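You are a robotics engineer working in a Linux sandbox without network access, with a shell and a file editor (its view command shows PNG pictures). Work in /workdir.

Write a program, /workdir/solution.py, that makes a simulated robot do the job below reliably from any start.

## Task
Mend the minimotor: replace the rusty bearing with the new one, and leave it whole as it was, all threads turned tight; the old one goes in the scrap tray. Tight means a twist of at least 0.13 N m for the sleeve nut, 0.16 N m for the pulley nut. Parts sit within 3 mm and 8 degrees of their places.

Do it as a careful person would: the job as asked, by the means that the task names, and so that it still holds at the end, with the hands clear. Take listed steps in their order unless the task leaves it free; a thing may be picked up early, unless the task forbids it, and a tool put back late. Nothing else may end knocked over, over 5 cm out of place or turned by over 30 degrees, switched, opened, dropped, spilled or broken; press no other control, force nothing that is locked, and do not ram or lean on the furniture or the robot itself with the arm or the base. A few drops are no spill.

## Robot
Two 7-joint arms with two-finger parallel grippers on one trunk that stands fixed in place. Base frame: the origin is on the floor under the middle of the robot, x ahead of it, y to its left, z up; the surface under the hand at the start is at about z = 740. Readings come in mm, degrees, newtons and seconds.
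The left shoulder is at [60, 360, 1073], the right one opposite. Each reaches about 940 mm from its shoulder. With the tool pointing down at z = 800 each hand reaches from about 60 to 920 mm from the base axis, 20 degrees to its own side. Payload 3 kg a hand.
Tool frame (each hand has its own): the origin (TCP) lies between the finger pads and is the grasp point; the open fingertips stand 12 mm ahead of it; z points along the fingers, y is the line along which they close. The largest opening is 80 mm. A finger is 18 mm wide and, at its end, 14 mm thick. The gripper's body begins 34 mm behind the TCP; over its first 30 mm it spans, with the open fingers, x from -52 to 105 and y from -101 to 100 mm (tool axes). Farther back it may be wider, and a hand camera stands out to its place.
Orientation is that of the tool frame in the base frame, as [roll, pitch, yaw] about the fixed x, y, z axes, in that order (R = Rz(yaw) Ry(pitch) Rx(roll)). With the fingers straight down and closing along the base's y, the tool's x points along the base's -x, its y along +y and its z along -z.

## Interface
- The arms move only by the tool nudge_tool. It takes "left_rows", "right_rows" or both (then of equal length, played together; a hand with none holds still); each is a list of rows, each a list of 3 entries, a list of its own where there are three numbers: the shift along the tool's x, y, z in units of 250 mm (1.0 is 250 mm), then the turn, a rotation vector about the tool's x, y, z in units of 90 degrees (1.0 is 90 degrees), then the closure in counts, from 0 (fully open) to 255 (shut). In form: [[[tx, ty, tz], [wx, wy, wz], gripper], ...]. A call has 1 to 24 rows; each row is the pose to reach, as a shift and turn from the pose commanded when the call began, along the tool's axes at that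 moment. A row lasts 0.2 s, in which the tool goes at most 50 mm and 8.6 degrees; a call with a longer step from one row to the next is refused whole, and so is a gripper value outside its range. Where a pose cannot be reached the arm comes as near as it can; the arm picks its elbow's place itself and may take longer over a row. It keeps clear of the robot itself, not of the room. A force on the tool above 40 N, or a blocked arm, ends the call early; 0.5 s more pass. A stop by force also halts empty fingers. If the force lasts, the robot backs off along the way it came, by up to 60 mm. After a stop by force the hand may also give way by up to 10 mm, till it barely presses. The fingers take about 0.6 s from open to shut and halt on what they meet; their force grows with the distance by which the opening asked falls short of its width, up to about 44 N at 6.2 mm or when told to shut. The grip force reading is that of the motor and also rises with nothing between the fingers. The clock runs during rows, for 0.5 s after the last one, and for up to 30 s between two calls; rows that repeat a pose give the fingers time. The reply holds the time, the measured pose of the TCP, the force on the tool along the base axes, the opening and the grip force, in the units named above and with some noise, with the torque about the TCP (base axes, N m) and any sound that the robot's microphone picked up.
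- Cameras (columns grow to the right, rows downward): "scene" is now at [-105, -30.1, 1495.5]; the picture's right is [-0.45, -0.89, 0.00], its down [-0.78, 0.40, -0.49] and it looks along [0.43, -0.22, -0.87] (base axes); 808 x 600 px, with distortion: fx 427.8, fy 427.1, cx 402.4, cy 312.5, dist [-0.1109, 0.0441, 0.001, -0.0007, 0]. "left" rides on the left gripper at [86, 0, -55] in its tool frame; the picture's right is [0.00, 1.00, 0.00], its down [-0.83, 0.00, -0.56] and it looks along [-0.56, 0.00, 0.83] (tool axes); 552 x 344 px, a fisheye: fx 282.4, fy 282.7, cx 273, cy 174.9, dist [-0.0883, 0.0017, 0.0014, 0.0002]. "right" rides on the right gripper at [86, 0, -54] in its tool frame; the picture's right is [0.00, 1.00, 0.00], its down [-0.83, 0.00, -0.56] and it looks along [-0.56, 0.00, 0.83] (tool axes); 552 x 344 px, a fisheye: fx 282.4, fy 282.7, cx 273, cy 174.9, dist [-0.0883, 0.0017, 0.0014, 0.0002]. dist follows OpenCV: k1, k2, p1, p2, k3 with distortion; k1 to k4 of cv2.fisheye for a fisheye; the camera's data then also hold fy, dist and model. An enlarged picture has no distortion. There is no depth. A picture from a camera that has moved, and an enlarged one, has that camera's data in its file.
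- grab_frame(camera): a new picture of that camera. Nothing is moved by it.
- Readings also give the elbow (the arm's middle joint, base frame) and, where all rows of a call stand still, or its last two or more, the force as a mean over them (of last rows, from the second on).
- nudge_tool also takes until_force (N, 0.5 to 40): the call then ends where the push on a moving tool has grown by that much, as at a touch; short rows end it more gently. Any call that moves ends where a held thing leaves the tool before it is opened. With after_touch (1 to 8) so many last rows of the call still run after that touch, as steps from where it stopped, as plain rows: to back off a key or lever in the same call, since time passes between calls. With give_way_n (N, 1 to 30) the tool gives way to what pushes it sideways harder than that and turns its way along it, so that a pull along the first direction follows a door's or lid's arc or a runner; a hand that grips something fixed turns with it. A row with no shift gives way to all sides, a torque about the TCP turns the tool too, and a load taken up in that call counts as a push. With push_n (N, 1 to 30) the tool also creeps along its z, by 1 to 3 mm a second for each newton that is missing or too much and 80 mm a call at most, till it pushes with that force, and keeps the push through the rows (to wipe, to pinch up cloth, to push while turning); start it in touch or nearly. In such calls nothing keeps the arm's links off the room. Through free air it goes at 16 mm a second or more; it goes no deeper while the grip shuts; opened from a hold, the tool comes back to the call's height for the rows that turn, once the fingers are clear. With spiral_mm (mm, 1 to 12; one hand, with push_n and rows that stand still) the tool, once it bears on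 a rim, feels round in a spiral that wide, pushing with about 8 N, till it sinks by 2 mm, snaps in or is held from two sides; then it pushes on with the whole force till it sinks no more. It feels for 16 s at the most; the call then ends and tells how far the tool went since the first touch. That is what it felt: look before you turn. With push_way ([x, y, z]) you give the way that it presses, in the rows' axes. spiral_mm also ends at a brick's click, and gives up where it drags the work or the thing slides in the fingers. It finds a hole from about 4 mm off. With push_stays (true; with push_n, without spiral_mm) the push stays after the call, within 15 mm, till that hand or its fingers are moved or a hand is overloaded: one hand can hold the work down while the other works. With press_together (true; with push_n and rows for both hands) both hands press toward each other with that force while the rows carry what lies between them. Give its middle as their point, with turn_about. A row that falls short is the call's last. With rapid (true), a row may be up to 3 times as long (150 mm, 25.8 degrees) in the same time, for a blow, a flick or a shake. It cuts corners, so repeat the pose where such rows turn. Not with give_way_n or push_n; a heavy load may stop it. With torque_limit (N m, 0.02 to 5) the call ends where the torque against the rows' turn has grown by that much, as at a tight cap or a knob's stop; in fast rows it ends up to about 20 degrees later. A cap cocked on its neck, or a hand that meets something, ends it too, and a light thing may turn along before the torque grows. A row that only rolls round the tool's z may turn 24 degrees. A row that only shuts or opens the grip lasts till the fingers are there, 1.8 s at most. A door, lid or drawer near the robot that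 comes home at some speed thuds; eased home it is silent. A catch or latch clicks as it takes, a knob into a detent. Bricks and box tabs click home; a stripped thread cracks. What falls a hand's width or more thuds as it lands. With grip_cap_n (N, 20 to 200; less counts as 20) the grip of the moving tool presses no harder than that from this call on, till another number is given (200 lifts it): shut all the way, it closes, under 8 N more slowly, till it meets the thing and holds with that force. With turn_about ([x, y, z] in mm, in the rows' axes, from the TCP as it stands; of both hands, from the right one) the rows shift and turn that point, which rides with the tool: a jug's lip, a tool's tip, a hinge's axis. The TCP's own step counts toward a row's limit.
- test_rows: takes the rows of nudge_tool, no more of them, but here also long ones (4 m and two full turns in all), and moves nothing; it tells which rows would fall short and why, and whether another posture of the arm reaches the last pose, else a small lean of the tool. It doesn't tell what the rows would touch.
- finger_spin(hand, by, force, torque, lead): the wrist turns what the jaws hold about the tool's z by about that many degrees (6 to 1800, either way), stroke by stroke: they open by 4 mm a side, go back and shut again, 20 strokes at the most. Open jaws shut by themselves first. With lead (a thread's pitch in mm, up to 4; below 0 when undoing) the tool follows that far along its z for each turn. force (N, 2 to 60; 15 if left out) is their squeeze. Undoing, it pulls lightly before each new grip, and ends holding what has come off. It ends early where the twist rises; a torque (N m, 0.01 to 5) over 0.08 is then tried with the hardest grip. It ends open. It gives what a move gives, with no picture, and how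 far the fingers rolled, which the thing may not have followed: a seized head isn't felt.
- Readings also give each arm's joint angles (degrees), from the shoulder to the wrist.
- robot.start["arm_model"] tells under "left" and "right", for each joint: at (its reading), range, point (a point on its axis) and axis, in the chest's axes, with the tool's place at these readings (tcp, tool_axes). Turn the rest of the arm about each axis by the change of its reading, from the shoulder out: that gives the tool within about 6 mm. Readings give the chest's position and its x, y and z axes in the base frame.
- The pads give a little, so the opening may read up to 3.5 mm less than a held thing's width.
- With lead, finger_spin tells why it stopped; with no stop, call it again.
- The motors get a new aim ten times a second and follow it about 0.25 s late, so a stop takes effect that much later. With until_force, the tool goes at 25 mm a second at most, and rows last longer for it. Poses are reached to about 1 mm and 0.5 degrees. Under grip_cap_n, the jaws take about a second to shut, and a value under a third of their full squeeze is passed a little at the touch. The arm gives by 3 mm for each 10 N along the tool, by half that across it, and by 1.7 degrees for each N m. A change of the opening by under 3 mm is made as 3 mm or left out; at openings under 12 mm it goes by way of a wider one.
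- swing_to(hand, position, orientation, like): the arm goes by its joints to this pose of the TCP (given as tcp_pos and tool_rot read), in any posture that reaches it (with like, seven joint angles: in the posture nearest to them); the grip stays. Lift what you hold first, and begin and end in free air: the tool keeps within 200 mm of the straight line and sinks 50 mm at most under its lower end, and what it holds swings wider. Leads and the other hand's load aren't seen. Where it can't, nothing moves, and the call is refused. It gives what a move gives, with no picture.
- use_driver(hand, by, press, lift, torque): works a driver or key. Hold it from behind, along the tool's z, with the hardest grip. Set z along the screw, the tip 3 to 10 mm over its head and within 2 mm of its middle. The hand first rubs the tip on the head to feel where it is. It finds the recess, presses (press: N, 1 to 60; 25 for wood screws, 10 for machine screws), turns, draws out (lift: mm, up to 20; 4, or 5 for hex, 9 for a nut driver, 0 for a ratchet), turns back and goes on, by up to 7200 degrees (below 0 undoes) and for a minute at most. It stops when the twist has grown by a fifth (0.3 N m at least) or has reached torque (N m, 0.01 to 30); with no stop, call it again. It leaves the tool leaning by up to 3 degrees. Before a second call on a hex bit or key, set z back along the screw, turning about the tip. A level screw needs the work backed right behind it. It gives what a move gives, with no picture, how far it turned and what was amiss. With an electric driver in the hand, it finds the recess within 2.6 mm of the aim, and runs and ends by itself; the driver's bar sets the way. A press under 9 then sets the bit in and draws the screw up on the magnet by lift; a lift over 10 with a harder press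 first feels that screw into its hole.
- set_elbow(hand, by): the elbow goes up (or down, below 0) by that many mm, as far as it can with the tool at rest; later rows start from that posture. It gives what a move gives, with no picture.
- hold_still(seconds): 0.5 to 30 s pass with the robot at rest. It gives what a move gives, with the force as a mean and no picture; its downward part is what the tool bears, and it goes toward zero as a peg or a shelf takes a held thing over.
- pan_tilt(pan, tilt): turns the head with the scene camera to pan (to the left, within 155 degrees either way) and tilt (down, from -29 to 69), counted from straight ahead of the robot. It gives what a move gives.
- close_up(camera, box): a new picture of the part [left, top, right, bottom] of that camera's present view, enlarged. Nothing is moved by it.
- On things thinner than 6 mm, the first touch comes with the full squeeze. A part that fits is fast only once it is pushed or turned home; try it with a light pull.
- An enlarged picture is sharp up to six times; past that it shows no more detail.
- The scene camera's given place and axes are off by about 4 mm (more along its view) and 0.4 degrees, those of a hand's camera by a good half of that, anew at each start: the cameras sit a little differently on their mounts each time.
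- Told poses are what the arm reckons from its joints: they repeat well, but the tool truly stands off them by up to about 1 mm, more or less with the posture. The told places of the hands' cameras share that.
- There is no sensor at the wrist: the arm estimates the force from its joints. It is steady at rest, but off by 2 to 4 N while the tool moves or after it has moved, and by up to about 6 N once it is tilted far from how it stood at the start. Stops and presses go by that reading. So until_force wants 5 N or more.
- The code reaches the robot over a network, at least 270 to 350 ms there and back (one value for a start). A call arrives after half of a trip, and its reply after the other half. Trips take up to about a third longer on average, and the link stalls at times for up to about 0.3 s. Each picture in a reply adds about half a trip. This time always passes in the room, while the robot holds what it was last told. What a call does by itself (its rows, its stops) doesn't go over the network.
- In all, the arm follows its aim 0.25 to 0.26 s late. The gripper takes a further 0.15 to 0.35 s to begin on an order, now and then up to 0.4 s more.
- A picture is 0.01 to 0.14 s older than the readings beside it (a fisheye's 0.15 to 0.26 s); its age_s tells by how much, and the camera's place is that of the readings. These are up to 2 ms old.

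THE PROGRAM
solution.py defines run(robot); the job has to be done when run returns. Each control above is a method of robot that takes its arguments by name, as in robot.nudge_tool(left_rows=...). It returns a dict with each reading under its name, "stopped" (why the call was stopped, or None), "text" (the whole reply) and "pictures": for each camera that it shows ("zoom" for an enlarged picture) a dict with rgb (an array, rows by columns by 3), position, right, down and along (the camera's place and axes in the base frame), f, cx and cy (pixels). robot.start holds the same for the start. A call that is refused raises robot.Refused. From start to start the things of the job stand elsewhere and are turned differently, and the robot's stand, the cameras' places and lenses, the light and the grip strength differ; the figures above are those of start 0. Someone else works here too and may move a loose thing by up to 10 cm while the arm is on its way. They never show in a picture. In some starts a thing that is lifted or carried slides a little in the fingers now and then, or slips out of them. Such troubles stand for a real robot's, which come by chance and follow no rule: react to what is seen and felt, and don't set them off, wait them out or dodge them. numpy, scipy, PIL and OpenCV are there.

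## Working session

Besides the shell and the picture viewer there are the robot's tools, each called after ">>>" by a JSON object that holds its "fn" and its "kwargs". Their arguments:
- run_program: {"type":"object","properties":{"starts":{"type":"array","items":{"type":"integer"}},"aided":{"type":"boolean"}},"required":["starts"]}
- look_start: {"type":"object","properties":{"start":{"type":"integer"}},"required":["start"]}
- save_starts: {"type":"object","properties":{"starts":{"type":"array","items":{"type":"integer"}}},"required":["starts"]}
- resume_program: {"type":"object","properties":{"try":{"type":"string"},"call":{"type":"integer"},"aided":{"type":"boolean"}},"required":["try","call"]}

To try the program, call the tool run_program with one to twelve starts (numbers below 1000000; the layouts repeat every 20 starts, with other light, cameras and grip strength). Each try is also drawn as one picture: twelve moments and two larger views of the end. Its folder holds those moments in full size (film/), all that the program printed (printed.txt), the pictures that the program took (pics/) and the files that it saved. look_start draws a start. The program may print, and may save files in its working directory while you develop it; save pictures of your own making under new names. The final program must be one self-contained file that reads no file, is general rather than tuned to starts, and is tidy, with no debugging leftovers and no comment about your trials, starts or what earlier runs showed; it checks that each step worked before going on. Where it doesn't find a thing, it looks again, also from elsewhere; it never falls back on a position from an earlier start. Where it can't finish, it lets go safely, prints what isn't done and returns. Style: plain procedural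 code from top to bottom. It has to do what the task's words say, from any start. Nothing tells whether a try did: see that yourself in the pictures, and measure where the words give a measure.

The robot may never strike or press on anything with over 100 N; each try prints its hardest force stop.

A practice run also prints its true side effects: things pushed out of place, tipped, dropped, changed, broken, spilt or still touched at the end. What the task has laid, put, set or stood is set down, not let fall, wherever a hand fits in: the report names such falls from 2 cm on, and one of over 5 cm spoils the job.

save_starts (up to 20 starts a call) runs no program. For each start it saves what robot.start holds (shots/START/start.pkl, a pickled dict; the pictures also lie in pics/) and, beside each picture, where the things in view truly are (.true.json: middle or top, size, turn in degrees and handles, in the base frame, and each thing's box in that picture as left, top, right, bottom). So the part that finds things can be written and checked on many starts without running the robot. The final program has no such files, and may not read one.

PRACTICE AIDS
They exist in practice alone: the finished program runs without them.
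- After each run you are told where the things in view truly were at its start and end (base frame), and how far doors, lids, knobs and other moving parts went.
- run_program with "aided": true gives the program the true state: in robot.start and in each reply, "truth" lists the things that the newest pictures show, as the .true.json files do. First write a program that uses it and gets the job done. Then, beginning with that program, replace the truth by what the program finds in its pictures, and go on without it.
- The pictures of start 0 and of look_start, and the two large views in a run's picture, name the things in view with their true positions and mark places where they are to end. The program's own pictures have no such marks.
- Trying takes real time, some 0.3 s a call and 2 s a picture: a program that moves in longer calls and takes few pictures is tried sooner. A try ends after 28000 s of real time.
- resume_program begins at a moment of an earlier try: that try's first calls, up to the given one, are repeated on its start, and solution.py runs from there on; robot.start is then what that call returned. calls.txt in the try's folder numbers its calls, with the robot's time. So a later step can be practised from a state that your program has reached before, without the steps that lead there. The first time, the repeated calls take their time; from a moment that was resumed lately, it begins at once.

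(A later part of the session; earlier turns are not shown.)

>>> {"fn": "run_program", "kwargs": {"starts": [64,69,70,73,55,56,57,58,59,60,61,62]}}

```text
start 64: the program ran to its end; ended at 1137 s after 526 calls; force stops 0; side effects: none; picture: runs/037_start64/film.png
truly, at the start (base frame, mm): end shield middle [455.0, 195.0, 871.0], turned -90.0 degrees; drive pulley middle [455.0, 195.0, 911.0], turned -90.0 degrees; new bearing middle [498.0, 68.0, 763.0], turned -71.0 degrees; sleeve nut middle [455.0, 240.0, 885.0], turned -90.0 degrees; sleeve nut middle [455.0, 150.0, 885.0], turned -90.0 degrees; pulley nut middle [455.0, 195.0, 931.0], turned -90.0 degrees; rebuild scrap top [450.0, -60.0, 761.0], turned -90.0 degrees; scrap tray middle [450.0, -60.0, 768.0], turned -90.0 degrees; minimotor body middle [467.0, 195.0, 846.0], turned -90.0 degrees; minimotor leaflet middle [762.0, 31.0, 873.0], turned -84.0 degrees; bearing kit board middle [445.0, 195.0, 763.0], turned -90.0 degrees
truly, at the end (base frame, mm): end shield middle [455.0, 193.0, 871.0], turned -90.0 degrees; shaft collar middle [455.0, 194.0, 893.0], turned -91.0 degrees; drive pulley middle [455.0, 194.0, 911.0], turned -90.0 degrees; new bearing middle [455.0, 194.0, 871.0], turned -88.0 degrees; sleeve nut middle [455.0, 239.0, 885.0], turned 7.0 degrees; sleeve nut middle [455.0, 149.0, 885.0], turned 2.0 degrees; pulley nut middle [455.0, 194.0, 931.0], turned 133.0 degrees; rusty bearing middle [448.0, -58.0, 767.0], turned 61.0 degrees; rebuild scrap top [450.0, -60.0, 761.0], turned -90.0 degrees; crumpled work shirt middle [679.0, 682.0, 786.0], its own corners (two of the hem, then the upper outer ends) [[636.0, 583.0, 742.0], [655.0, 615.0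, 741.0], [719.0, 585.0, 771.0], [705.0, 586.0, 744.0]], the middle of its top edge [700.0, 740.0, 819.0], 13% lying open; shop towel middle [696.0, -333.0, 756.0], its own corners [[722.0, -354.0, 741.0], [756.0, -266.0, 772.0], [716.0, -225.0, 741.0], [597.0, -439.0, 741.0]], 27% lying open; scrap tray middle [450.0, -60.0, 768.0], turned -90.0 degrees
The minimotor has its new bearing and is whole again.
calls 526 clock 1136.6

start 69: the program ran to its end; ended at 1124 s after 532 calls; force stops 0; side effects: none; picture: runs/037_start69/film.png
truly, at the start (base frame, mm): end shield middle [505.0, 195.0, 871.0], turned -90.0 degrees; drive pulley middle [505.0, 195.0, 911.0], turned -90.0 degrees; new bearing middle [411.0, 71.0, 763.0], turned 95.0 degrees; sleeve nut middle [505.0, 240.0, 885.0], turned -90.0 degrees; sleeve nut middle [505.0, 150.0, 885.0], turned -90.0 degrees; pulley nut middle [505.0, 195.0, 931.0], turned -90.0 degrees; rebuild scrap top [500.0, -60.0, 761.0], turned -90.0 degrees; scrap tray middle [500.0, -60.0, 768.0], turned -90.0 degrees; minimotor leaflet middle [785.0, 29.0, 873.0], turned -84.0 degrees
truly, at the end (base frame, mm): end shield middle [506.0, 197.0, 871.0], turned -91.0 degrees; shaft collar middle [506.0, 196.0, 893.0], turned -90.0 degrees; drive pulley middle [506.0, 197.0, 911.0], turned -91.0 degrees; new bearing middle [505.0, 196.0, 871.0], turned -89.0 degrees; sleeve nut middle [507.0, 241.0, 885.0], turned -2.0 degrees; sleeve nut middle [504.0, 151.0, 885.0], turned 4.0 degrees; pulley nut middle [505.0, 196.0, 931.0], turned 134.0 degrees; rusty bearing middle [503.0, -59.0, 767.0], turned 60.0 degrees; rebuild scrap top [500.0, -59.0, 761.0], turned -90.0 degrees; crumpled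 work shirt middle [729.0, 682.0, 786.0], its own corners (two of the hem, then the upper outer ends) [[686.0, 583.0, 742.0], [705.0, 615.0, 741.0], [769.0, 585.0, 771.0], [755.0, 586.0, 744.0]], the middle of its top edge [750.0, 740.0, 819.0], 13% lying open; shop towel middle [746.0, -333.0, 756.0], its own corners [[772.0, -354.0, 741.0], [806.0, -266.0, 772.0], [766.0, -225.0, 741.0], [647.0, -439.0, 741.0]], 27% lying open; scrap tray middle [500.0, -59.0, 768.0], turned -90.0 degrees
The minimotor has its new bearing and is whole again.
calls 532 clock 1123.8

start 70: the program ran to its end; ended at 701 s after 324 calls; force stops 0; side effects: none; picture: runs/037_start70/film.png
truly, at the start (base frame, mm): end shield middle [455.0, 195.0, 871.0], turned -90.0 degrees; drive pulley middle [455.0, 195.0, 911.0], turned -90.0 degrees; new bearing middle [473.0, 41.0, 763.0], turned 45.0 degrees; sleeve nut middle [455.0, 240.0, 885.0], turned -90.0 degrees; sleeve nut middle [455.0, 150.0, 885.0], turned -90.0 degrees; pulley nut middle [455.0, 195.0, 931.0], turned -90.0 degrees; rebuild scrap top [450.0, -60.0, 761.0], turned -90.0 degrees; minimotor body middle [467.0, 195.0, 846.0], turned -90.0 degrees; bearing kit board middle [445.0, 195.0, 763.0], turned -90.0 degrees
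truly, at the end (base frame, mm): end shield middle [519.0, 316.0, 773.0], turned -91.0 degrees; shaft collar middle [480.0, 437.0, 763.0], turned -90.0 degrees; drive pulley middle [419.0, 475.0, 769.0], turned -90.0 degrees; new bearing middle [455.0, 196.0, 871.0], turned -15.0 degrees; sleeve nut middle [424.0, 400.0, 773.0], turned 45.0 degrees; sleeve nut middle [419.0, 341.0, 773.0], turned 43.0 degrees; pulley nut middle [554.0, 445.0, 764.0], turned 136.0 degrees; rusty bearing middle [452.0, -60.0, 767.0], turned 60.0 degrees; rebuild scrap top [450.0, -60.0, 761.0], turned -90.0 degrees; crumpled work shirt middle [678.0, 682.0, 786.0], its own corners (two of the hem, then the upper outer ends) [[636.0, 584.0, 742.0], [654.0, 615.0, 741.0], [718.0, 585.0, 771.0], [704.0, 586.0, 744.0]], the middle of its top edge [700.0, 740.0, 819.0], 13% lying open; shop towel middle [696.0, -332.0, 756.0], its own corners [[722.0, -354.0, 741.0], [756.0, -265.0, 772.0], [716.0, -225.0, 741.0], [597.0, -439.0, 741.0]], 27% lying open; scrap tray middle [450.0, -60.0, 768.0], turned -90.0 degrees
Stopped: there is no free place for the end shield. Not done: put back the end shield, put back the right slee
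calls 324 clock 700.9

start 73: the program ran to its end; ended at 1166 s after 538 calls; force stops 0; side effects: none; picture: runs/037_start73/film.png
truly, at the start (base frame, mm): end shield middle [455.0, 195.0, 871.0], turned -90.0 degrees; drive pulley middle [455.0, 195.0, 911.0], turned -90.0 degrees; new bearing middle [528.0, 94.0, 763.0], turned -155.0 degrees; sleeve nut middle [455.0, 240.0, 885.0], turned -90.0 degrees; sleeve nut middle [455.0, 150.0, 885.0], turned -90.0 degrees; pulley nut middle [455.0, 195.0, 931.0], turned -90.0 degrees; rebuild scrap top [450.0, -60.0, 761.0], turned -90.0 degrees; minimotor body middle [467.0, 195.0, 846.0], turned -90.0 degrees; scrap tray middle [450.0, -60.0, 768.0], turned -90.0 degrees; bearing kit board middle [445.0, 195.0, 763.0], turned -90.0 degrees; minimotor leaflet middle [751.0, 8.0, 873.0], turned -97.0 degrees
truly, at the end (base frame, mm): end shield middle [455.0, 196.0, 871.0], turned -90.0 degrees; shaft collar middle [455.0, 196.0, 893.0], turned -91.0 degrees; drive pulley middle [455.0, 196.0, 911.0], turned -91.0 degrees; new bearing middle [455.0, 196.0, 871.0], turned 145.0 degrees; sleeve nut middle [455.0, 241.0, 885.0], turned 6.0 degrees; sleeve nut middle [455.0, 151.0, 885.0], turned 5.0 degrees; pulley nut middle [455.0, 196.0, 931.0], turned 133.0 degrees; rusty bearing middle [451.0, -60.0, 767.0], turned 59.0 degrees; rebuild scrap top [450.0, -60.0, 761.0], turned -90.0 degrees; crumpled work shirt middle [679.0, 682.0, 786.0], its own corners (two of the hem, then the upper outer ends) [[636.0, 583.0, 742.0], [655.0, 615.0, 741.0], [719.0, 585.0, 771.0], [705.0, 586.0, 744.0]], the middle of its top edge [700.0, 740.0, 819.0], 13% lying open; shop towel middle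 [696.0, -333.0, 756.0], its own corners [[722.0, -354.0, 741.0], [756.0, -266.0, 772.0], [716.0, -225.0, 741.0], [597.0, -439.0, 741.0]], 27% lying open; scrap tray middle [450.0, -60.0, 768.0], turned -90.0 degrees
The minimotor has its new bearing and is whole again.
calls 538 clock 1165.6

start 55: the program ran to its end; ended at 1194 s after 566 calls; force stops 0; side effects: none; picture: runs/037_start55/film.png
truly, at the start (base frame, mm): end shield middle [455.0, 45.0, 871.0], turned -90.0 degrees; drive pulley middle [455.0, 45.0, 911.0], turned -90.0 degrees; new bearing middle [441.0, -111.0, 763.0], turned 141.0 degrees; sleeve nut middle [455.0, 90.0, 885.0], turned -90.0 degrees; sleeve nut middle [455.0, 0.0, 885.0], turned -90.0 degrees; pulley nut middle [455.0, 45.0, 931.0], turned -90.0 degrees; rebuild scrap top [450.0, -210.0, 761.0], turned -90.0 degrees; minimotor leaflet middle [730.0, -145.0, 873.0], turned -85.0 degrees; scrap tray middle [450.0, -210.0, 768.0], turned -90.0 degrees
truly, at the end (base frame, mm): end shield middle [455.0, 44.0, 871.0], turned -90.0 degrees; shaft collar middle [455.0, 44.0, 893.0], turned -90.0 degrees; drive pulley middle [455.0, 44.0, 911.0], turned -90.0 degrees; new bearing middle [455.0, 44.0, 871.0], turned 141.0 degrees; sleeve nut middle [455.0, 89.0, 885.0], turned 6.0 degrees; sleeve nut middle [455.0, -1.0, 885.0], turned 2.0 degrees; pulley nut middle [455.0, 44.0, 931.0], turned 153.0 degrees; rusty bearing middle [452.0, -209.0, 767.0], turned -123.0 degrees; rebuild scrap top [450.0, -210.0, 761.0], turned -90.0 degrees; crumpled work shirt middle [679.0, 532.0, 786.0], its own corners (two of the hem, then the upper outer ends) [[636.0, 434.0, 742.0], [654.0, 465.0, 741.0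], [718.0, 435.0, 771.0], [704.0, 436.0, 744.0]], the middle of its top edge [700.0, 590.0, 819.0], 13% lying open; shop towel middle [696.0, -482.0, 756.0], its own corners [[722.0, -504.0, 741.0], [756.0, -415.0, 772.0], [716.0, -375.0, 741.0], [597.0, -589.0, 741.0]], 27% lying open; scrap tray middle [450.0, -210.0, 768.0], turned -90.0 degrees; minimotor leaflet middle [730.0, -145.0, 873.0], turned -85.0 degrees
the pulley slipped out; trying again
The minimotor has its new bearing and is whole again.
calls 566 clock 1193.5

start 56: the program ran to its end; ended at 1196 s after 546 calls; force stops 0; side effects: none; picture: runs/037_start56/film.png
truly, at the start (base frame, mm): end shield middle [455.0, 95.0, 871.0], turned -90.0 degrees; drive pulley middle [455.0, 95.0, 911.0], turned -90.0 degrees; new bearing middle [469.0, -20.0, 763.0], turned -136.0 degrees; sleeve nut middle [455.0, 140.0, 885.0], turned -90.0 degrees; sleeve nut middle [455.0, 50.0, 885.0], turned -90.0 degrees; pulley nut middle [455.0, 95.0, 931.0], turned -90.0 degrees; rebuild scrap top [450.0, -160.0, 761.0], turned -90.0 degrees; minimotor leaflet middle [717.0, -24.0, 873.0], turned -87.0 degrees; scrap tray middle [450.0, -160.0, 768.0], turned -90.0 degrees; minimotor body middle [467.0, 95.0, 846.0], turned -90.0 degrees
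truly, at the end (base frame, mm): end shield middle [455.0, 97.0, 871.0], turned -91.0 degrees; shaft collar middle [455.0, 96.0, 893.0], turned -76.0 degrees; drive pulley middle [455.0, 97.0, 911.0], turned -91.0 degrees; sleeve nut middle [456.0, 141.0, 885.0], turned 2.0 degrees; sleeve nut middle [454.0, 51.0, 885.0], turned 33.0 degrees; pulley nut middle [455.0, 96.0, 931.0], turned 106.0 degrees; rusty bearing middle [449.0, -159.0, 767.0], turned -106.0 degrees; rebuild scrap top [450.0, -159.0, 761.0], turned -90.0 degrees; crumpled work shirt middle [678.0, 582.0, 786.0], its own corners (two of the hem, then the upper outer ends) [[636.0, 484.0, 742.0], [654.0, 515.0, 741.0], [718.0, 485.0, 771.0], [704.0, 486.0, 744.0]], the middle of its top edge [700.0, 640.0, 819.0], 13% lying open; shop towel middle [696.0, -432.0, 756.0], its own corners [[722.0, -454.0, 741.0], [756.0, -365.0, 772.0], [716.0, -325.0, 741.0], [597.0, -539.0, 741.0]], 27% lying open; scrap tray middle [450.0, -159.0, 768.0], turned -90.0 degrees
the right sleeve nut slipped out; trying again
the right sleeve nut slipped out; trying again
The minimotor has its new bearing and is whole again.
calls 546 clock 1195.8

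start 57: the program ran to its end; ended at 1195 s after 597 calls; force stops 0; side effects: none; picture: runs/037_start57/film.png
truly, at the start (base frame, mm): end shield middle [455.0, 95.0, 871.0], turned -90.0 degrees; drive pulley middle [455.0, 95.0, 911.0], turned -90.0 degrees; new bearing middle [364.0, -48.0, 763.0], turned -64.0 degrees; sleeve nut middle [455.0, 140.0, 885.0], turned -90.0 degrees; sleeve nut middle [455.0, 50.0, 885.0], turned -90.0 degrees; pulley nut middle [455.0, 95.0, 931.0], turned -90.0 degrees; rebuild scrap top [450.0, -160.0, 761.0], turned -90.0 degrees; scrap tray middle [450.0, -160.0, 768.0], turned -90.0 degrees; minimotor leaflet middle [745.0, -42.0, 873.0], turned -84.0 degrees; minimotor body middle [467.0, 95.0, 846.0], turned -90.0 degrees
truly, at the end (base frame, mm): end shield middle [455.0, 94.0, 871.0], turned -90.0 degrees; shaft collar middle [455.0, 94.0, 893.0], turned -90.0 degrees; drive pulley middle [455.0, 94.0, 911.0], turned -90.0 degrees; new bearing middle [455.0, 94.0, 871.0], turned -110.0 degrees; sleeve nut middle [454.0, 139.0, 885.0], turned 6.0 degrees; sleeve nut middle [455.0, 49.0, 885.0], turned 3.0 degrees; pulley nut middle [455.0, 94.0, 931.0], turned 123.0 degrees; rusty bearing middle [455.0, -158.0, 767.0], turned 59.0 degrees; rebuild scrap top [450.0, -160.0, 761.0], turned -90.0 degrees; crumpled work shirt middle [679.0, 582.0, 786.0], its own corners (two of the hem, then the upper outer ends) [[636.0, 483.0, 742.0], [655.0, 515.0, 741.0], [719.0, 485.0, 771.0], [705.0, 486.0, 744.0]], the middle of its top edge [700.0, 640.0, 819.0], 13% lying open; shop towel middle [696.0, -433.0, 756.0], its own corners [[722.0, -454.0, 741.0], [756.0, -366.0, 772.0], [716.0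, -325.0, 741.0], [597.0, -539.0, 741.0]], 27% lying open; scrap tray middle [450.0, -160.0, 768.0], turned -90.0 degrees
the rusty bearing slipped out; trying again
The minimotor has its new bearing and is whole again.
calls 597 clock 1194.6

start 58: the program ran to its end; ended at 1124 s after 533 calls; force stops 0; side effects: none; picture: runs/037_start58/film.png
truly, at the start (base frame, mm): end shield middle [505.0, -5.0, 871.0], turned -90.0 degrees; drive pulley middle [505.0, -5.0, 911.0], turned -90.0 degrees; new bearing middle [504.0, -167.0, 763.0], turned -168.0 degrees; sleeve nut middle [505.0, 40.0, 885.0], turned -90.0 degrees; sleeve nut middle [505.0, -50.0, 885.0], turned -90.0 degrees; pulley nut middle [505.0, -5.0, 931.0], turned -90.0 degrees; rebuild scrap top [500.0, -260.0, 761.0], turned -90.0 degrees; scrap tray middle [500.0, -260.0, 768.0], turned -90.0 degrees; minimotor leaflet middle [777.0, -141.0, 873.0], turned -83.0 degrees
truly, at the end (base frame, mm): end shield middle [506.0, -5.0, 871.0], turned -90.0 degrees; shaft collar middle [506.0, -5.0, 893.0], turned -90.0 degrees; drive pulley middle [506.0, -5.0, 911.0], turned -90.0 degrees; new bearing middle [506.0, -5.0, 871.0], turned -175.0 degrees; sleeve nut middle [506.0, 40.0, 885.0], turned -5.0 degrees; sleeve nut middle [506.0, -50.0, 885.0], turned -2.0 degrees; pulley nut middle [506.0, -5.0, 931.0], turned 134.0 degrees; rusty bearing middle [498.0, -261.0, 767.0], turned -120.0 degrees; rebuild scrap top [500.0, -260.0, 761.0], turned -90.0 degrees; crumpled work shirt middle [729.0, 482.0, 786.0], its own corners (two of the hem, then the upper outer ends) [[686.0, 383.0, 742.0], [705.0, 415.0, 741.0], [769.0, 385.0, 771.0], [755.0, 386.0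, 744.0]], the middle of its top edge [750.0, 540.0, 819.0], 13% lying open; shop towel middle [746.0, -533.0, 756.0], its own corners [[772.0, -554.0, 741.0], [806.0, -466.0, 772.0], [766.0, -425.0, 741.0], [647.0, -639.0, 741.0]], 27% lying open; scrap tray middle [500.0, -260.0, 768.0], turned -90.0 degrees
The minimotor has its new bearing and is whole again.
calls 533 clock 1123.7

start 59: the program ran to its end; ended at 1211 s after 571 calls; force stops 0; side effects: none; picture: runs/037_start59/film.png
truly, at the start (base frame, mm): end shield middle [455.0, -5.0, 871.0], turned -90.0 degrees; drive pulley middle [455.0, -5.0, 911.0], turned -90.0 degrees; new bearing middle [335.0, -192.0, 763.0], turned 120.0 degrees; sleeve nut middle [455.0, 40.0, 885.0], turned -90.0 degrees; sleeve nut middle [455.0, -50.0, 885.0], turned -90.0 degrees; pulley nut middle [455.0, -5.0, 931.0], turned -90.0 degrees; rebuild scrap top [476.0, -144.0, 761.0], turned -179.0 degrees; minimotor body middle [467.0, -5.0, 846.0], turned -90.0 degrees; minimotor leaflet middle [703.0, -164.0, 873.0], turned -91.0 degrees; bearing kit board middle [445.0, -5.0, 763.0], turned -90.0 degrees
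truly, at the end (base frame, mm): end shield middle [456.0, -3.0, 871.0], turned -89.0 degrees; shaft collar middle [455.0, -4.0, 893.0], turned -90.0 degrees; drive pulley middle [455.0, -3.0, 911.0], turned -90.0 degrees; new bearing middle [455.0, -4.0, 871.0], turned 119.0 degrees; sleeve nut middle [455.0, 41.0, 885.0], turned 5.0 degrees; sleeve nut middle [456.0, -49.0, 885.0], turned 6.0 degrees; pulley nut middle [455.0, -4.0, 931.0], turned -81.0 degrees; rusty bearing middle [477.0, -143.0, 767.0], turned -45.0 degrees; rebuild scrap top [476.0, -143.0, 761.0], turned -179.0 degrees; crumpled work shirt middle [679.0, 482.0, 786.0], its own corners (two of the hem, then the upper outer ends) [[636.0, 383.0, 742.0], [655.0, 415.0, 741.0], [719.0, 385.0, 771.0], [705.0, 386.0, 744.0]], the middle of its top edge [700.0, 540.0, 819.0], 13% lying open; shop towel middle [696.0, -533.0, 756.0], its own corners [[722.0, -554.0, 741.0], [756.0, -466.0, 772.0], [716.0, -425.0, 741.0], [597.0, -639.0, 741.0]], 27% lying open
The minimotor has its new bearing and is whole again.
calls 571 clock 1211.3

start 60: the program ran to its end; ended at 1231 s after 566 calls; force stops 0; side effects: none; picture: runs/037_start60/film.png
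truly, at the start (base frame, mm): end shield middle [455.0, -5.0, 871.0], turned -90.0 degrees; drive pulley middle [455.0, -5.0, 911.0], turned -90.0 degrees; new bearing middle [338.0, -190.0, 763.0], turned 171.0 degrees; sleeve nut middle [455.0, 40.0, 885.0], turned -90.0 degrees; sleeve nut middle [455.0, -50.0, 885.0], turned -90.0 degrees; pulley nut middle [455.0, -5.0, 931.0], turned -90.0 degrees; rebuild scrap top [450.0, -260.0, 761.0], turned -90.0 degrees; minimotor leaflet middle [742.0, -200.0, 873.0], turned -96.0 degrees; crumpled work shirt middle [679.0, 482.0, 786.0], its own corners (two of the hem, then the upper outer ends) [[636.0, 384.0, 742.0], [654.0, 415.0, 741.0], [718.0, 385.0, 771.0], [704.0, 386.0, 744.0]], the middle of its top edge [700.0, 540.0, 819.0], 13% lying open; scrap tray middle [450.0, -260.0, 768.0], turned -90.0 degrees; minimotor body middle [467.0, -5.0, 846.0], turned -90.0 degrees
truly, at the end (base frame, mm): end shield middle [454.0, -6.0, 871.0], turned -90.0 degrees; shaft collar middle [454.0, -5.0, 893.0], turned -91.0 degrees; drive pulley middle [454.0, -5.0, 911.0], turned -90.0 degrees; new bearing middle [454.0, -5.0, 871.0], turned -177.0 degrees; sleeve nut middle [454.0, 40.0, 885.0], turned 6.0 degrees; sleeve nut middle [454.0, -50.0, 885.0], turned 3.0 degrees; pulley nut middle [454.0, -5.0, 931.0], turned 153.0 degrees; rusty bearing middle [451.0, -263.0, 767.0], turned -119.0 degrees; rebuild scrap top [450.0, -260.0, 761.0], turned -90.0 degrees; crumpled work shirt middle [679.0, 482.0, 786.0], its own corners (two of the hem, then the upper outer ends) [[636.0, 384.0, 742.0], [654.0, 415.0, 741.0], [718.0, 385.0, 771.0], [704.0, 386.0, 744.0]], the middle of its top edge [700.0, 540.0,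 819.0], 13% lying open; shop towel middle [696.0, -532.0, 756.0], its own corners [[722.0, -554.0, 741.0], [756.0, -465.0, 772.0], [716.0, -425.0, 741.0], [598.0, -639.0, 741.0]], 27% lying open; scrap tray middle [450.0, -260.0, 768.0], turned -90.0 degrees; minimotor leaflet middle [742.0, -200.0, 873.0], turned -96.0 degrees
The minimotor has its new bearing and is whole again.
calls 566 clock 1230.5

start 61: the program ran to its end; ended at 1138 s after 520 calls; force stops 0; side effects: none; picture: runs/037_start61/film.png
truly, at the start (base frame, mm): end shield middle [505.0, 45.0, 871.0], turned -90.0 degrees; drive pulley middle [505.0, 45.0, 911.0], turned -90.0 degrees; new bearing middle [430.0, -131.0, 763.0], turned 150.0 degrees; sleeve nut middle [505.0, 90.0, 885.0], turned -90.0 degrees; sleeve nut middle [505.0, 0.0, 885.0], turned -90.0 degrees; pulley nut middle [505.0, 45.0, 931.0], turned -90.0 degrees; rebuild scrap top [538.0, -117.0, 761.0], turned -175.0 degrees; minimotor body middle [517.0, 45.0, 846.0], turned -90.0 degrees; scrap tray middle [538.0, -117.0, 768.0], turned -175.0 degrees; minimotor leaflet middle [799.0, -124.0, 873.0], turned -85.0 degrees; bearing kit board middle [495.0, 45.0, 763.0], turned -90.0 degrees
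truly, at the end (base frame, mm): end shield middle [504.0, 44.0, 871.0], turned -91.0 degrees; shaft collar middle [504.0, 45.0, 893.0], turned -91.0 degrees; drive pulley middle [504.0, 44.0, 911.0], turned -91.0 degrees; new bearing middle [504.0, 45.0, 871.0], turned 164.0 degrees; sleeve nut middle [505.0, 90.0, 885.0], turned 3.0 degrees; sleeve nut middle [504.0, 0.0, 885.0], turned 6.0 degrees; pulley nut middle [504.0, 45.0, 931.0], turned 150.0 degrees; rusty bearing middle [538.0, -119.0, 767.0], turned -30.0 degrees; rebuild scrap top [538.0, -117.0, 761.0], turned -175.0 degrees; crumpled work shirt middle [729.0, 532.0, 786.0], its own corners (two of the hem, then the upper outer ends) [[686.0, 434.0, 742.0], [704.0, 465.0, 741.0], [768.0, 435.0, 771.0], [754.0, 436.0, 744.0]], the middle of its top edge [750.0, 590.0, 819.0], 13% lying open; shop towel middle [746.0, -482.0, 756.0], its own corners [[772.0, -504.0, 741.0], [806.0, -415.0, 772.0], [766.0, -375.0, 741.0], [647.0, -589.0, 741.0]], 27% lying open
The minimotor has its new bearing and is whole again.
calls 520 clock 1137.4

start 62: the program ran to its end; ended at 1245 s after 574 calls; force stops 0; side effects: none; picture: runs/037_start62/film.png
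truly, at the start (base frame, mm): end shield middle [505.0, -5.0, 871.0], turned -90.0 degrees; drive pulley middle [505.0, -5.0, 911.0], turned -90.0 degrees; new bearing middle [416.0, -241.0, 763.0], turned 54.0 degrees; sleeve nut middle [505.0, 40.0, 885.0], turned -90.0 degrees; sleeve nut middle [505.0, -50.0, 885.0], turned -90.0 degrees; pulley nut middle [505.0, -5.0, 931.0], turned -90.0 degrees; rebuild scrap top [526.0, -187.0, 761.0], turned -178.0 degrees; scrap tray middle [526.0, -187.0, 768.0], turned -178.0 degrees; minimotor leaflet middle [765.0, -208.0, 873.0], turned -91.0 degrees; minimotor body middle [517.0, -5.0, 846.0], turned -90.0 degrees; bearing kit board middle [495.0, -5.0, 763.0], turned -90.0 degrees
truly, at the end (base frame, mm): end shield middle [505.0, -6.0, 871.0], turned -90.0 degrees; shaft collar middle [505.0, -6.0, 893.0], turned -89.0 degrees; drive pulley middle [505.0, -6.0, 911.0], turned -90.0 degrees; new bearing middle [505.0, -6.0, 871.0], turned 55.0 degrees; sleeve nut middle [504.0, 39.0, 885.0], turned 9.0 degrees; sleeve nut middle [505.0, -51.0, 885.0], turned 7.0 degrees; pulley nut middle [505.0, -6.0, 931.0], turned 135.0 degrees; rusty bearing middle [529.0, -189.0, 767.0], turned -32.0 degrees; rebuild scrap top [526.0, -187.0, 761.0], turned -178.0 degrees; crumpled work shirt middle [729.0, 482.0, 786.0], its own corners (two of the hem, then the upper outer ends) [[686.0, 383.0, 742.0], [705.0, 415.0, 741.0], [769.0, 385.0, 771.0], [755.0, 386.0, 744.0]], the middle of its top edge [750.0, 540.0, 819.0], 13% lying open; shop towel middle [746.0, -533.0, 756.0], its own corners [[772.0, -554.0, 741.0], [806.0, -466.0, 772.0], [766.0, -425.0, 741.0], [647.0, -639.0, 741.0]], 27% lying open
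the end shield slipped out; trying again
the right sleeve nut slipped out; trying again
the left sleeve nut slipped out; trying again
The minimotor has its new bearing and is whole again.
calls 574 clock 1245.2
```

```bash
cd /workdir; grep -n "=====" runs/037_start70/log.txt | tail -2; python3 dev/lg.py 037_start70 283 324 1 | cut -c1-210 | grep -v "test "
```

```text
465: 286  624.0 ===== 10 look at the new bearing
474: 291  635.8 ===== 11 put back the end shield
283 620.9 . r 24r {uf: 26} [454.6 196.2 877.9] [179.4 -43.0 120.5] F [-1.1 -1.5 0.1] M [-0.23] w 39.2 g 43.6 STOP r18 touch
284 622.3 . r 1r [454.7 194.9 878.0] [-179.9 -43.2 119.5] F [-1.6 -1.2 0.5] M [-0.27] w 49.2 g 0.1
285 624.0 . r 4r [454.6 195.1 912.9] [-179.9 -43.2 119.5] F [-1.4 -1.0 -0.9] M [-0.13] w 49.2 g 0.1
286 624.0 m051 sight met 0.53 pose [455.02 197.43 865.12 -0.11 0. 101.53] off [-0.13 0.12 0.06 0. 0. 101.53]
286 624.0 ===== 10 look at the new bearing
286 624.0 > look_inside left
287 626.3 . r 4r [455.0 194.9 986.6] [-180.0 -43.2 119.6] F [-2.4 -0.9 1.0] M [-0.19] w 49.2 g 0.0
288 630.4 . r 16r [561.3 -282.7 1118.4] [-179.7 -0.1 -180.0] F [0.3 -0.5 -1.1] M [-0.02] w 49.2 g 0.1
289 634.5 . l 16r [455.6 196.3 987.8] [179.7 -42.3 -119.7] F [1.3 0.2 1.5] M [-0.12] w 60.6 g 0.0
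290 635.8 . l 2r [455.9 198.1 967.6] [-179.6 -42.0 -120.1] F [0.9 0.4 1.4] M [-0.01] w 60.6 g 0.1
291 635.8 m052 sight_motor met 0.62 pose [455.27 198.24 757.01 0.1 0. -39.51] off [0.38 0.62 0. -0.07 0. -39.51]
291 635.8 ===== 11 put back the end shield
291 635.8 > take end shield
291 635.8 > choose_grip end shield
293 638.1 . l 2r [455.6 198.1 986.7] [179.9 -42.1 -119.8] F [1.2 1.1 1.5] M [-0.19] w 60.6 g 0.0
294 640.2 . l 6r [508.6 348.2 987.2] [179.9 -42.2 -119.8] F [0.9 -0.6 1.0] M [-0.13] w 60.6 g 0.1
295 642.2 . l 6r [509.9 347.1 823.9] [180.0 -41.8 -120.0] F [0.5 1.0 -0.7] M [0.14] w 60.6 g 0.1
296 642.2 m053 sight met 0.07 pose [509.41 343.06 756.85 0.04 0. 42.26] off [-0.16 -4.3 0.02 -0. -0. 0.35]
296 642.2 m054 with_turn met 0.07 pose [510.62 344.25 756.8 67.36 0. 40.96] off [1.21 1.19 -0.04 67.32 -0. -0.96]
296 642.2 > search end shield
298 645.4 . l 6r [509.8 346.7 987.4] [180.0 -41.6 -120.0] F [0.8 -0.1 -0.1] M [0.05] w 60.6 g 0.2
299 646.8 . l 3r [531.0 380.5 987.3] [180.0 -34.0 -120.1] F [-0.2 -1.2 0.4] M [-0.07] w 60.6 g 0.0
300 648.3 . l 1r [531.0 380.4 987.3] [-179.9 -33.9 -120.1] F [-0.1 -1.3 0.4] M [-0.08] w 79.6 g 0.0
301 648.3 view m055 slant 0 rel [54.85 150.36 0.] []
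303 661.4 . l 20r [549.5 379.1 986.9] [-179.9 -9.6 83.3] F [-1.6 -1.0 -0.4] M [-0.07] w 79.6 g 0.1
304 663.0 . l 4r [551.9 378.5 987.0] [-179.9 -5.9 60.0] F [-0.3 -0.6 -0.5] M [-0.04] w 79.6 g 0.1
305 663.0 view m056 slant 28 rel [63.64 121.76 16.54] []
305 663.0 SIGHTING s056 end shield credit 0.51 pose [518.79 318.29 757. -0.75 0. 0.] middle [518.79 318.29 773.]
305 663.0 > choose_grip end shield
310 671.6 . l 1r [551.9 378.5 987.0] [-179.9 -6.0 60.1] F [-0.6 -0.6 -0.7] M [-0.04] w 60.6 g 0.1
311 676.5 . l 20r [523.0 326.2 986.7] [-179.9 -18.4 -143.8] F [0.8 0.3 -0.4] M [-0.04] w 60.6 g 0.1
312 678.2 . l 4r [519.3 319.1 986.8] [-179.7 -19.7 -121.1] F [0.3 -0.3 -0.8] M [0.01] w 60.6 g 0.1
313 680.4 . l 6r [518.2 318.1 823.0] [179.9 -20.0 -120.8] F [0.0 1.3 0.5] M [0.0] w 60.6 g 0.0
314 680.4 m057 sight met 0.54 pose [519.02 318.11 757.01 -0.75 0. 10.67] off [0.24 -0.18 0.01 -0. 0. 10.67]
314 680.4 m058 with_turn met 0.68 pose [518.99 318.07 757.01 -0.41 0. 34.16] off [-0.03 -0.04 0.01 0.34 0. 34.16]
315 682.3 . l 2r [518.8 318.1 813.7] [179.9 -20.0 -120.8] F [0.9 0.5 0.8] M [0.02] w 60.6 g 0.0
316 685.2 . l 10r {uf: 8} [518.9 317.8 789.0] [179.9 -20.0 -120.7] F [0.5 -0.8 1.1] M [-0.05] w 60.6 g 0.1
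317 686.7 . l 1r [518.9 317.8 789.0] [180.0 -20.0 -120.8] F [0.5 -0.6 1.1] M [0.03] w 49.7 g 43.7
318 688.6 . l 5r {uf: 30} [519.0 317.4 793.9] [180.0 -20.0 -120.8] F [0.6 -1.0 -2.4] M [0.05] w 49.7 g 44.2
319 690.1 . l 3r {uf: 15} [518.7 318.1 802.4] [180.0 -20.0 -120.8] F [1.1 -1.5 -2.4] M [-0.13] w 49.7 g 44.4
319 690.1 > fit end shield
319 690.1 > park end shield
319 690.1 ! park Trouble there is no free place for the end shield
319 690.1 ! handle Trouble there is no free place for the end shield
319 690.1 PRINT Stopped: there is no free place for the end shield. Not done: put back the end shield put back the right sleeve nut put back the left sleeve nut put back the collar put back the pulley put back 
319 690.1 > withdraw
320 692.6 . l 12r {uf: 6} [519.2 317.6 789.2] [180.0 -20.0 -120.8] F [0.6 -1.1 -1.8] M [-0.03] w 49.7 g 44.0 STOP r7 touch
321 694.1 . l 1r [519.3 317.7 789.4] [180.0 -20.0 -120.8] F [0.9 -1.3 0.6] M [-0.13] w 60.7 g 0.0
322 696.4 . l 7r [518.3 318.2 987.2] [180.0 -20.0 -120.8] F [-0.2 -0.2 -2.3] M [-0.07] w 60.7 g 0.1
323 699.6 . l 12r [558.2 677.7 1115.2] [-179.9 0.0 -179.6] F [-0.3 -0.2 -1.0] M [-0.14] w 60.7 g 0.1
324 700.9 . r 2r [559.9 -282.1 1117.2] [-179.7 -0.1 -180.0] F [-0.3 -1.1 0.0] M [0.06] w 49.2 g 0.0
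324 700.9 END
```

```bash
cd /workdir && n=$(grep "===== .* put back the pulley nut" runs/037_start59/log.txt | awk '{print $1}'); python3 dev/lg.py 037_start59 $n 600 1 | cut -c1-190 | grep -v "test "
```

```text
498 1059.5 m092 sight met 0.60 pose [456.34 -3.37 898.99 0.79 0. 17.57] off [0.32 -0.06 -0. 0. 0. 17.57]
498 1059.5 ===== 16 put back the pulley nut
498 1059.5 > take pulley nut
498 1059.5 > choose_grip pulley nut
500 1061.4 . l 1r [455.7 -3.9 962.2] [-179.8 0.0 -180.0] F [0.1 -2.1 0.0] M [-0.24] w 37.6 g 0.0
501 1062.6 . l 2r [455.5 -4.0 987.7] [179.7 -0.1 180.0] F [0.8 -0.8 -1.3] M [-0.11] w 37.6 g 0.0
502 1065.2 . l 9r [554.9 245.7 986.9] [179.8 0.0 -149.9] F [0.6 -1.4 -0.4] M [-0.04] w 37.6 g 0.1
503 1067.4 . l 7r [555.3 244.6 806.7] [179.8 0.0 -150.0] F [1.2 -0.9 0.7] M [-0.14] w 37.6 g 0.1
504 1067.4 m093 sight met 0.89 pose [555.61 245.8 756.64 0.98 0. 29.35] off [0.56 0.76 -0.36 -0. 0. 29.35]
505 1069.1 . l 2r [555.9 246.0 797.4] [-179.6 0.1 -150.0] F [1.4 -3.2 -1.3] M [-0.1] w 37.6 g 0.2
506 1071.9 . l 10r {uf: 8} [555.8 245.6 771.9] [-179.7 0.1 -150.0] F [-0.6 -1.9 0.0] M [-0.08] w 37.6 g 0.0
507 1073.3 . l 1r [555.8 245.9 771.8] [179.9 0.0 -149.9] F [-0.1 -1.3 -0.1] M [-0.02] w 26.9 g 41.2
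508 1075.1 . l 5r {uf: 30} [554.9 245.9 777.7] [179.9 0.0 -149.9] F [0.3 -1.5 -1.6] M [-0.12] w 26.9 g 41.1
509 1076.5 . l 3r {uf: 15} [555.1 246.1 785.9] [179.9 -0.1 -149.9] F [-0.1 -1.1 -1.3] M [-0.05] w 26.9 g 41.3
509 1076.5 > fit pulley nut
510 1079.3 . l 10r [555.1 245.8 960.4] [179.9 -0.1 -150.0] F [1.8 -1.2 -1.5] M [-0.19] w 26.9 g 40.8
511 1083.1 . l 15r [456.2 -4.0 966.6] [180.0 0.1 -148.9] F [0.4 -0.9 -1.4] M [-0.3] w 26.9 g 40.4
512 1083.1 m094 measure_grip met 0.79 pose [456.35 -3.55 951.1 1.98 0.14 159.43] off [0.31 0.55 -0.7 -0. 0.04 308.33]
513 1083.1 m095 sight_motor met 0.60 pose [455.81 -3.01 757. 0.8 0. 7.88] off [0.21 0.14 -0. 0.01 0. 7.88]
514 1085.4 . l 2r [456.5 -3.7 967.3] [-180.0 0.1 -149.0] F [0.1 -1.5 -1.6] M [-0.24] w 26.9 g 41.1
515 1085.4 m096 measure_grip met 0.78 pose [456.17 -3.33 951.99 1.88 0.15 167.12] off [-0.48 -0.08 0.19 0. 0. 7.79]
516 1087.3 . l 3r [456.2 -3.2 955.5] [-180.0 0.1 -149.5] F [0.8 -2.0 -0.3] M [-0.15] w 26.9 g 41.3
517 1089.2 . l 8r {uf: 6} [456.5 -3.3 949.4] [-180.0 0.1 -149.5] F [1.8 -1.7 -0.2] M [-0.21] w 26.8 g 41.2 STOP r5 touch
517 1089.2 > screw_on pulley nut
518 1094.4 . l 21r [456.2 -2.8 948.9] [-179.6 0.1 -148.6] F [0.6 -0.7 -0.3] M [-0.15] w 37.8 g 0.0
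519 1095.6 . l 2r [456.4 -2.8 947.2] [179.7 -0.2 -149.5] F [0.2 -0.3 0.8] M [-0.04] w 37.8 g 0.0
520 1101.6 . l 22r [456.3 -2.8 945.9] [180.0 -0.1 -149.0] F [1.3 -2.0 0.0] M [-0.04] w 37.4 g 0.0
521 1107.7 . l 22r [456.4 -3.0 945.0] [179.9 0.1 -149.3] F [0.1 -0.5 -0.5] M [-0.22] w 37.4 g 0.1
522 1113.7 . l 22r [456.6 -3.5 944.2] [-179.9 -0.1 -149.0] F [0.9 -1.4 -0.8] M [-0.14] w 37.4 g 0.1
523 1119.7 . l 22r [456.1 -3.6 943.9] [179.8 -0.1 -149.0] F [1.9 -0.7 0.4] M [-0.16] w 37.4 g 0.1
524 1125.5 . l 22r [456.2 -2.7 942.4] [179.9 -0.1 -148.9] F [0.9 -2.4 -0.3] M [-0.16] w 37.4 g 0.1
525 1131.6 . l 22r [456.0 -3.1 942.2] [-179.8 -0.1 -149.5] F [0.9 -3.1 0.4] M [-0.28] w 37.4 g 0.0
526 1137.6 . l 22r [456.8 -3.4 941.1] [179.9 0.0 -149.0] F [0.0 -1.3 -0.3] M [-0.16] w 37.4 g 0.1
527 1138.8 . l 2r [455.3 -2.5 939.3] [179.9 0.0 -149.6] F [0.3 -1.5 0.5] M [-0.17] w 37.4 g 0.1
528 1140.2 . l 1r [456.0 -3.2 939.1] [-180.0 0.0 -149.6] F [2.0 -3.8 0.0] M [-0.27] w 26.6 g 40.8
529 1144.2 . l 16r [454.1 -3.4 938.4] [179.8 0.2 -30.1] F [-2.5 -3.6 1.1] M [-0.26] w 26.6 g 40.4
530 1148.0 . l 12r [455.9 -3.5 938.0] [-180.0 0.0 -148.8] F [1.3 0.0 -0.1] M [-0.13] w 37.6 g 0.1
531 1149.2 . l 2r [455.8 -2.1 939.1] [179.9 0.0 -149.3] F [1.5 -0.9 -0.6] M [-0.15] w 37.6 g 0.1
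532 1150.4 . l 1r [456.4 -3.3 939.2] [-179.9 0.0 -149.8] F [4.0 -3.2 -0.7] M [-0.16] w 26.6 g 41.1
533 1152.8 . l 6r {'torque_limit': 0.2} [456.7 -4.5 939.1] [-179.9 0.0 162.3] F [2.3 -8.0 -0.9] M [-0.08] w 26.5 g 41.2
534 1155.2 . l 4r [456.4 -2.4 938.7] [179.9 0.0 -149.0] F [1.5 -1.4 -1.4] M [-0.13] w 37.4 g 0.0
535 1156.4 . l 2r [456.4 -2.3 938.6] [179.9 0.0 -149.4] F [1.5 -1.4 -1.2] M [-0.16] w 37.4 g 0.1
536 1157.8 . l 1r [456.1 -3.4 939.3] [179.9 0.0 -149.4] F [1.2 -1.6 -1.5] M [-0.25] w 27.1 g 40.6
537 1159.4 . l 6r {'torque_limit': 0.2} [456.2 -3.8 939.2] [180.0 0.0 -172.2] F [1.0 -2.7 -1.0] M [-0.07] w 27.1 g 40.6 STOP r4 the torque grew by the amount asked
538 1160.8 . l 3r [456.1 -4.0 938.9] [180.0 0.0 176.0] F [0.8 -1.6 1.5] M [-0.15] w 27.1 g 41.0
539 1162.6 . l 3r [456.1 -3.8 938.5] [-180.0 0.0 -149.2] F [1.5 -2.3 -0.1] M [-0.23] w 37.1 g 0.0
540 1163.8 . l 2r [456.0 -2.7 939.6] [180.0 0.0 -149.3] F [1.7 -2.8 -1.1] M [-0.2] w 37.1 g 0.0
541 1165.2 . l 1r [456.2 -3.2 939.6] [180.0 0.0 -149.3] F [2.5 -4.5 -0.5] M [-0.16] w 26.6 g 41.1
542 1167.6 . l 6r {'torque_limit': 0.2} [456.3 -4.4 939.6] [-179.9 0.0 162.3] F [3.1 -4.4 0.7] M [-0.07] w 26.6 g 40.9
543 1169.6 . l 4r [456.0 -2.6 938.8] [180.0 0.0 -149.0] F [1.8 -2.1 0.2] M [-0.02] w 37.7 g 0.1
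544 1170.8 . l 2r [456.1 -2.6 938.9] [-179.9 0.0 -149.4] F [1.9 -2.2 0.1] M [-0.04] w 37.7 g 0.1
545 1172.2 . l 1r [456.0 -3.3 939.1] [-180.0 0.0 -149.4] F [1.0 -2.4 0.3] M [-0.02] w 27.1 g 40.9
546 1174.2 . l 6r {'torque_limit': 0.2} [456.2 -4.2 939.0] [-179.9 0.1 162.4] F [2.7 -3.3 0.8] M [-0.22] w 27.1 g 41.0
547 1176.0 . l 4r [456.1 -3.0 939.1] [180.0 0.1 -148.9] F [0.5 -1.5 1.3] M [-0.11] w 37.1 g 0.1
548 1177.2 . l 2r [456.1 -3.0 939.1] [180.0 0.1 -149.3] F [0.5 -1.5 1.6] M [-0.09] w 37.1 g 0.1
549 1178.6 . l 1r [456.1 -3.0 939.1] [180.0 0.1 -149.3] F [0.5 -1.4 1.4] M [-0.1] w 26.5 g 40.8
550 1181.0 . l 6r {'torque_limit': 0.2} [456.3 -4.3 938.8] [180.0 0.1 162.2] F [1.6 -5.9 0.0] M [0.03] w 26.5 g 40.8
551 1183.0 . l 4r [456.5 -2.9 938.4] [179.9 0.2 -149.2] F [0.3 -3.0 0.7] M [-0.11] w 37.4 g 0.0
552 1184.2 . l 2r [456.2 -3.0 939.5] [179.9 0.2 -149.5] F [0.4 -2.6 0.3] M [-0.14] w 37.4 g 0.0
553 1185.4 . l 1r [456.3 -3.2 939.3] [-179.7 0.0 -149.5] F [1.4 -3.8 0.4] M [-0.17] w 27.0 g 40.8
554 1186.6 . l 6r {'torque_limit': 0.2} [456.1 -3.5 939.3] [-179.7 0.0 -154.3] F [2.0 -1.1 0.2] M [-0.14] w 26.6 g 41.2 STOP r2 the torque grew by the amount asked
555 1188.0 . l 3r [456.9 -3.5 939.5] [-179.7 -0.1 -166.0] F [2.0 -1.9 0.0] M [-0.01] w 27.0 g 41.0
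556 1189.6 . l 2r [456.8 -3.3 939.3] [-179.7 -0.1 -149.5] F [1.2 -1.2 -0.2] M [-0.22] w 37.0 g 0.1
557 1190.8 . l 2r [456.5 -2.4 939.1] [-179.7 -0.1 -149.6] F [2.0 -1.5 -1.0] M [-0.22] w 37.0 g 0.0
558 1192.2 . l 1r [455.8 -3.5 939.4] [-179.6 -0.1 -149.6] F [2.3 -3.9 -1.0] M [-0.22] w 26.8 g 40.9
559 1193.4 . l 6r {'torque_limit': 0.2} [456.7 -3.2 939.6] [-179.9 0.1 -155.8] F [2.6 -2.1 0.8] M [-0.15] w 26.6 g 40.7 STOP r3 the torque grew by the amount asked
560 1194.8 . l 3r [457.1 -3.5 939.6] [-179.9 0.1 -167.5] F [4.3 -2.8 -1.2] M [0.09] w 27.1 g 40.9
561 1196.2 . l 2r [456.9 -3.3 939.4] [-179.9 0.1 -149.4] F [0.8 -1.8 0.4] M [-0.27] w 37.1 g 0.1
562 1197.4 . l 2r [455.6 -2.5 939.4] [-179.9 0.1 -149.8] F [1.4 -1.9 0.2] M [-0.24] w 37.1 g 0.0
563 1198.8 . l 1r [456.1 -3.2 939.4] [-179.8 0.1 -149.8] F [3.1 -3.9 0.2] M [-0.19] w 26.6 g 40.6
564 1200.0 . l 6r {'torque_limit': 0.2} [457.0 -3.1 939.5] [-179.8 0.1 -155.9] F [0.2 -2.5 -0.3] M [-0.3] w 26.6 g 41.1 STOP r3 the torque grew by the amount asked
565 1201.4 . l 3r [457.1 -3.4 939.5] [-179.8 0.1 -167.2] F [3.1 -5.3 -0.1] M [0.18] w 27.1 g 41.3
566 1202.8 . l 2r [457.0 -3.0 939.2] [-179.9 0.1 -149.3] F [-0.8 -1.5 0.8] M [-0.27] w 37.1 g 0.0
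567 1204.4 . l 4r [456.6 -3.2 974.3] [-179.9 0.1 -149.6] F [1.5 -1.1 -1.4] M [-0.28] w 37.1 g 0.1
568 1204.4 m097 sight met 0.78 pose [455.37 -3.3 924.01 0.8 0. 6.59] off [-0.8 -0.38 0.01 -0. 0. 6.59]
568 1204.4 PRINT The minimotor has its new bearing and is whole again.
568 1204.4 > withdraw
569 1206.1 . l 2r [456.2 -3.1 987.1] [-179.9 0.1 -149.6] F [1.0 -1.2 -0.4] M [-0.21] w 37.1 g 0.0
570 1210.1 . l 16r [562.3 475.5 1116.1] [180.0 0.0 179.9] F [1.5 -1.9 -0.5] M [-0.18] w 37.1 g 0.1
571 1211.3 . r 2r [560.4 -484.0 1116.9] [180.0 0.1 180.0] F [-0.7 -0.1 1.0] M [0.02] w 49.2 g 0.2
571 1211.3 END
```

```bash
cd /workdir && grep -E "^ +(29[5-9]|30[0-9]|31[0-3]) .*\. (test|l )" runs/037_start70/log.txt | sed 's/F \[.*j7//' | cut -c1-260; grep -h "\. test" runs/03[467]_start*/log.txt | grep "fall short" | sed 's/.*\. test//; s/[0-9.]\+/N/g' | cut -c1-130 | sort | uniq -c | sort -rn | head -20
```

```text
 295  642.2       . l 6r  [509.9, 347.1, 823.9] [180.0, -41.8, -120.0]  24.1 J [-6, 24, -3, 127, 36, 64, 24] E [263, 386, 1327]  
 297  642.2         . test every row is in reach
 298  645.4         . l 6r  [509.8, 346.7, 987.4] [180.0, -41.6, -120.0]  35.1 J [-6, 5, -4, 126, 31, 81, 35] E [170, 379, 1380]  
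 299  646.8         . l 3r  [531.0, 380.5, 987.3] [180.0, -34.0, -120.1]  35.9 J [-7, 6, -5, 123, 26, 76, 36] E [173, 381, 1379]  
 300  648.3         . l 1r  [531.0, 380.4, 987.3] [-179.9, -33.9, -120.1]  35.9 J [-7, 6, -5, 123, 26, 76, 36] E [173, 381, 1379]  
 302  648.3         . test every row is in reach
 303  661.4         . l 20r  [549.5, 379.1, 986.9] [-179.9, -9.6, 83.3]  -87.5 J [-1, -4, 1, 137, -13, 47, -88] E [122, 359, 1394]  
 304  663.0         . l 4r  [551.9, 378.5, 987.0] [-179.9, -5.9, 60.0]  -115.7 J [0, -4, -1, 138, -8, 44, -116] E [119, 361, 1394]  
 306  663.0         . test left hand would fall short: row 8, 9, 10, 11, 12, 13, 14, 15, 16 (row 8: joint 2, 7 at its end (1 is at the shoulder); short by 1.0 mm and 34.0 degrees; another
 307  663.0         . test left hand would fall short: row 7, 8, 9, 10, 11, 12, 13, 14, 15, 16 (row 7: joint 2, 7 at its end (1 is at the shoulder); short by 1.0 mm and 44.0 degrees; anot
 308  663.0         . test left hand would fall short: row 7, 8, 9, 10, 11, 12, 13, 14, 15, 16 (row 7: joint 2, 7 at its end (1 is at the shoulder); short by 1.0 mm and 32.0 degrees; anot
 309  663.0         . test every row is in reach
 310  671.6       . l 1r  [551.9, 378.5, 987.0] [-179.9, -6.0, 60.1]  -115.5 J [0, -4, -1, 138, -8, 44, -116] E [119, 361, 1394]  
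 311  676.5       . l 20r  [523.0, 326.2, 986.7] [-179.9, -18.4, -143.8]  30.0 J [-2, 0, 2, 130, 12, 66, 30] E [143, 360, 1389]  
 312  678.2       . l 4r  [519.3, 319.1, 986.8] [-179.7, -19.7, -121.1]  46.9 J [-2, -3, 1, 134, 20, 61, 47] E [127, 360, 1393]  
 313  680.4       . l 6r  [518.2, 318.1, 823.0] [179.9, -20.0, -120.8]  38.0 J [-2, 17, 3, 137, 26, 39, 38] E [232, 360, 1350]  
     36  left hand would fall short: row N, N (row N: joint N, N at its end (N is at the shoulder); short by N mm and N degrees; another p
     35  right hand would fall short: row N, N, N, N, N, N, N, N, N (row N: joint N, N at its end (N is at the shoulder); short by N mm an
     32  left hand would fall short: row N, N, N (row N: joint N, N at its end (N is at the shoulder); short by N mm and N degrees; anothe
     29  left hand would fall short: row N, N, N (row N: joint N at its end (N is at the shoulder); short by N mm and N degrees; another p
     29  left hand would fall short: row N (row N: joint N, N at its end (N is at the shoulder); short by N mm and N degrees; another post
     27  left hand would fall short: row N, N (row N: joint N at its end (N is at the shoulder); short by N mm and N degrees; another post
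     26  left hand would fall short: row N, N, N, N, N, N, N, N, N (row N: joint N, N at its end (N is at the shoulder); short by N mm and
     22  left hand would fall short: row N (row N: joint N at its end (N is at the shoulder); short by N mm and N degrees; another posture
     19  left hand would fall short: row N, N, N, N, N, N, N, N, N, N (row N: joint N, N at its end (N is at the shoulder); short by N mm 
     14  right hand would fall short: row N, N, N, N, N, N, N, N, N, N (row N: joint N, N at its end (N is at the shoulder); short by N mm
     14  right hand would fall short: row N, N (row N: joint N at its end (N is at the shoulder); short by N mm and N degrees; another pos
     12  left hand would fall short: row N, N, N, N (row N: the arm is stretched; short by N mm and N degrees; no clear posture reaches th
     12  left hand would fall short: row N (row N: the arm is stretched; short by N mm and N degrees; no clear posture reaches the last po
     11  left hand would fall short: row N, N, N, N, N, N, N (row N: the arm is stretched; short by N mm and N degrees; no clear posture r
      9  left hand would fall short: row N, N, N, N, N, N (row N: the arm is stretched; short by N mm and N degrees; no clear posture reac
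      8  right hand would fall short: row N (row N: joint N at its end (N is at the shoulder); short by N mm and N degrees; another postur
      7  right hand would fall short: row N, N, N (row N: joint N at its end (N is at the shoulder); short by N mm and N degrees; another 
      7  left hand would fall short: row N (row N: the arm would meet the robot's body; short by N mm and N degrees; another posture of th
      6  left hand would fall short: row N (row N: the arm would meet the other arm; short by N mm and N degrees; no clear posture reaches
      5  right hand would fall short: row N, N, N, N, N, N, N, N, N, N, N (row N: joint N, N at its end (N is at the shoulder); short by N
```

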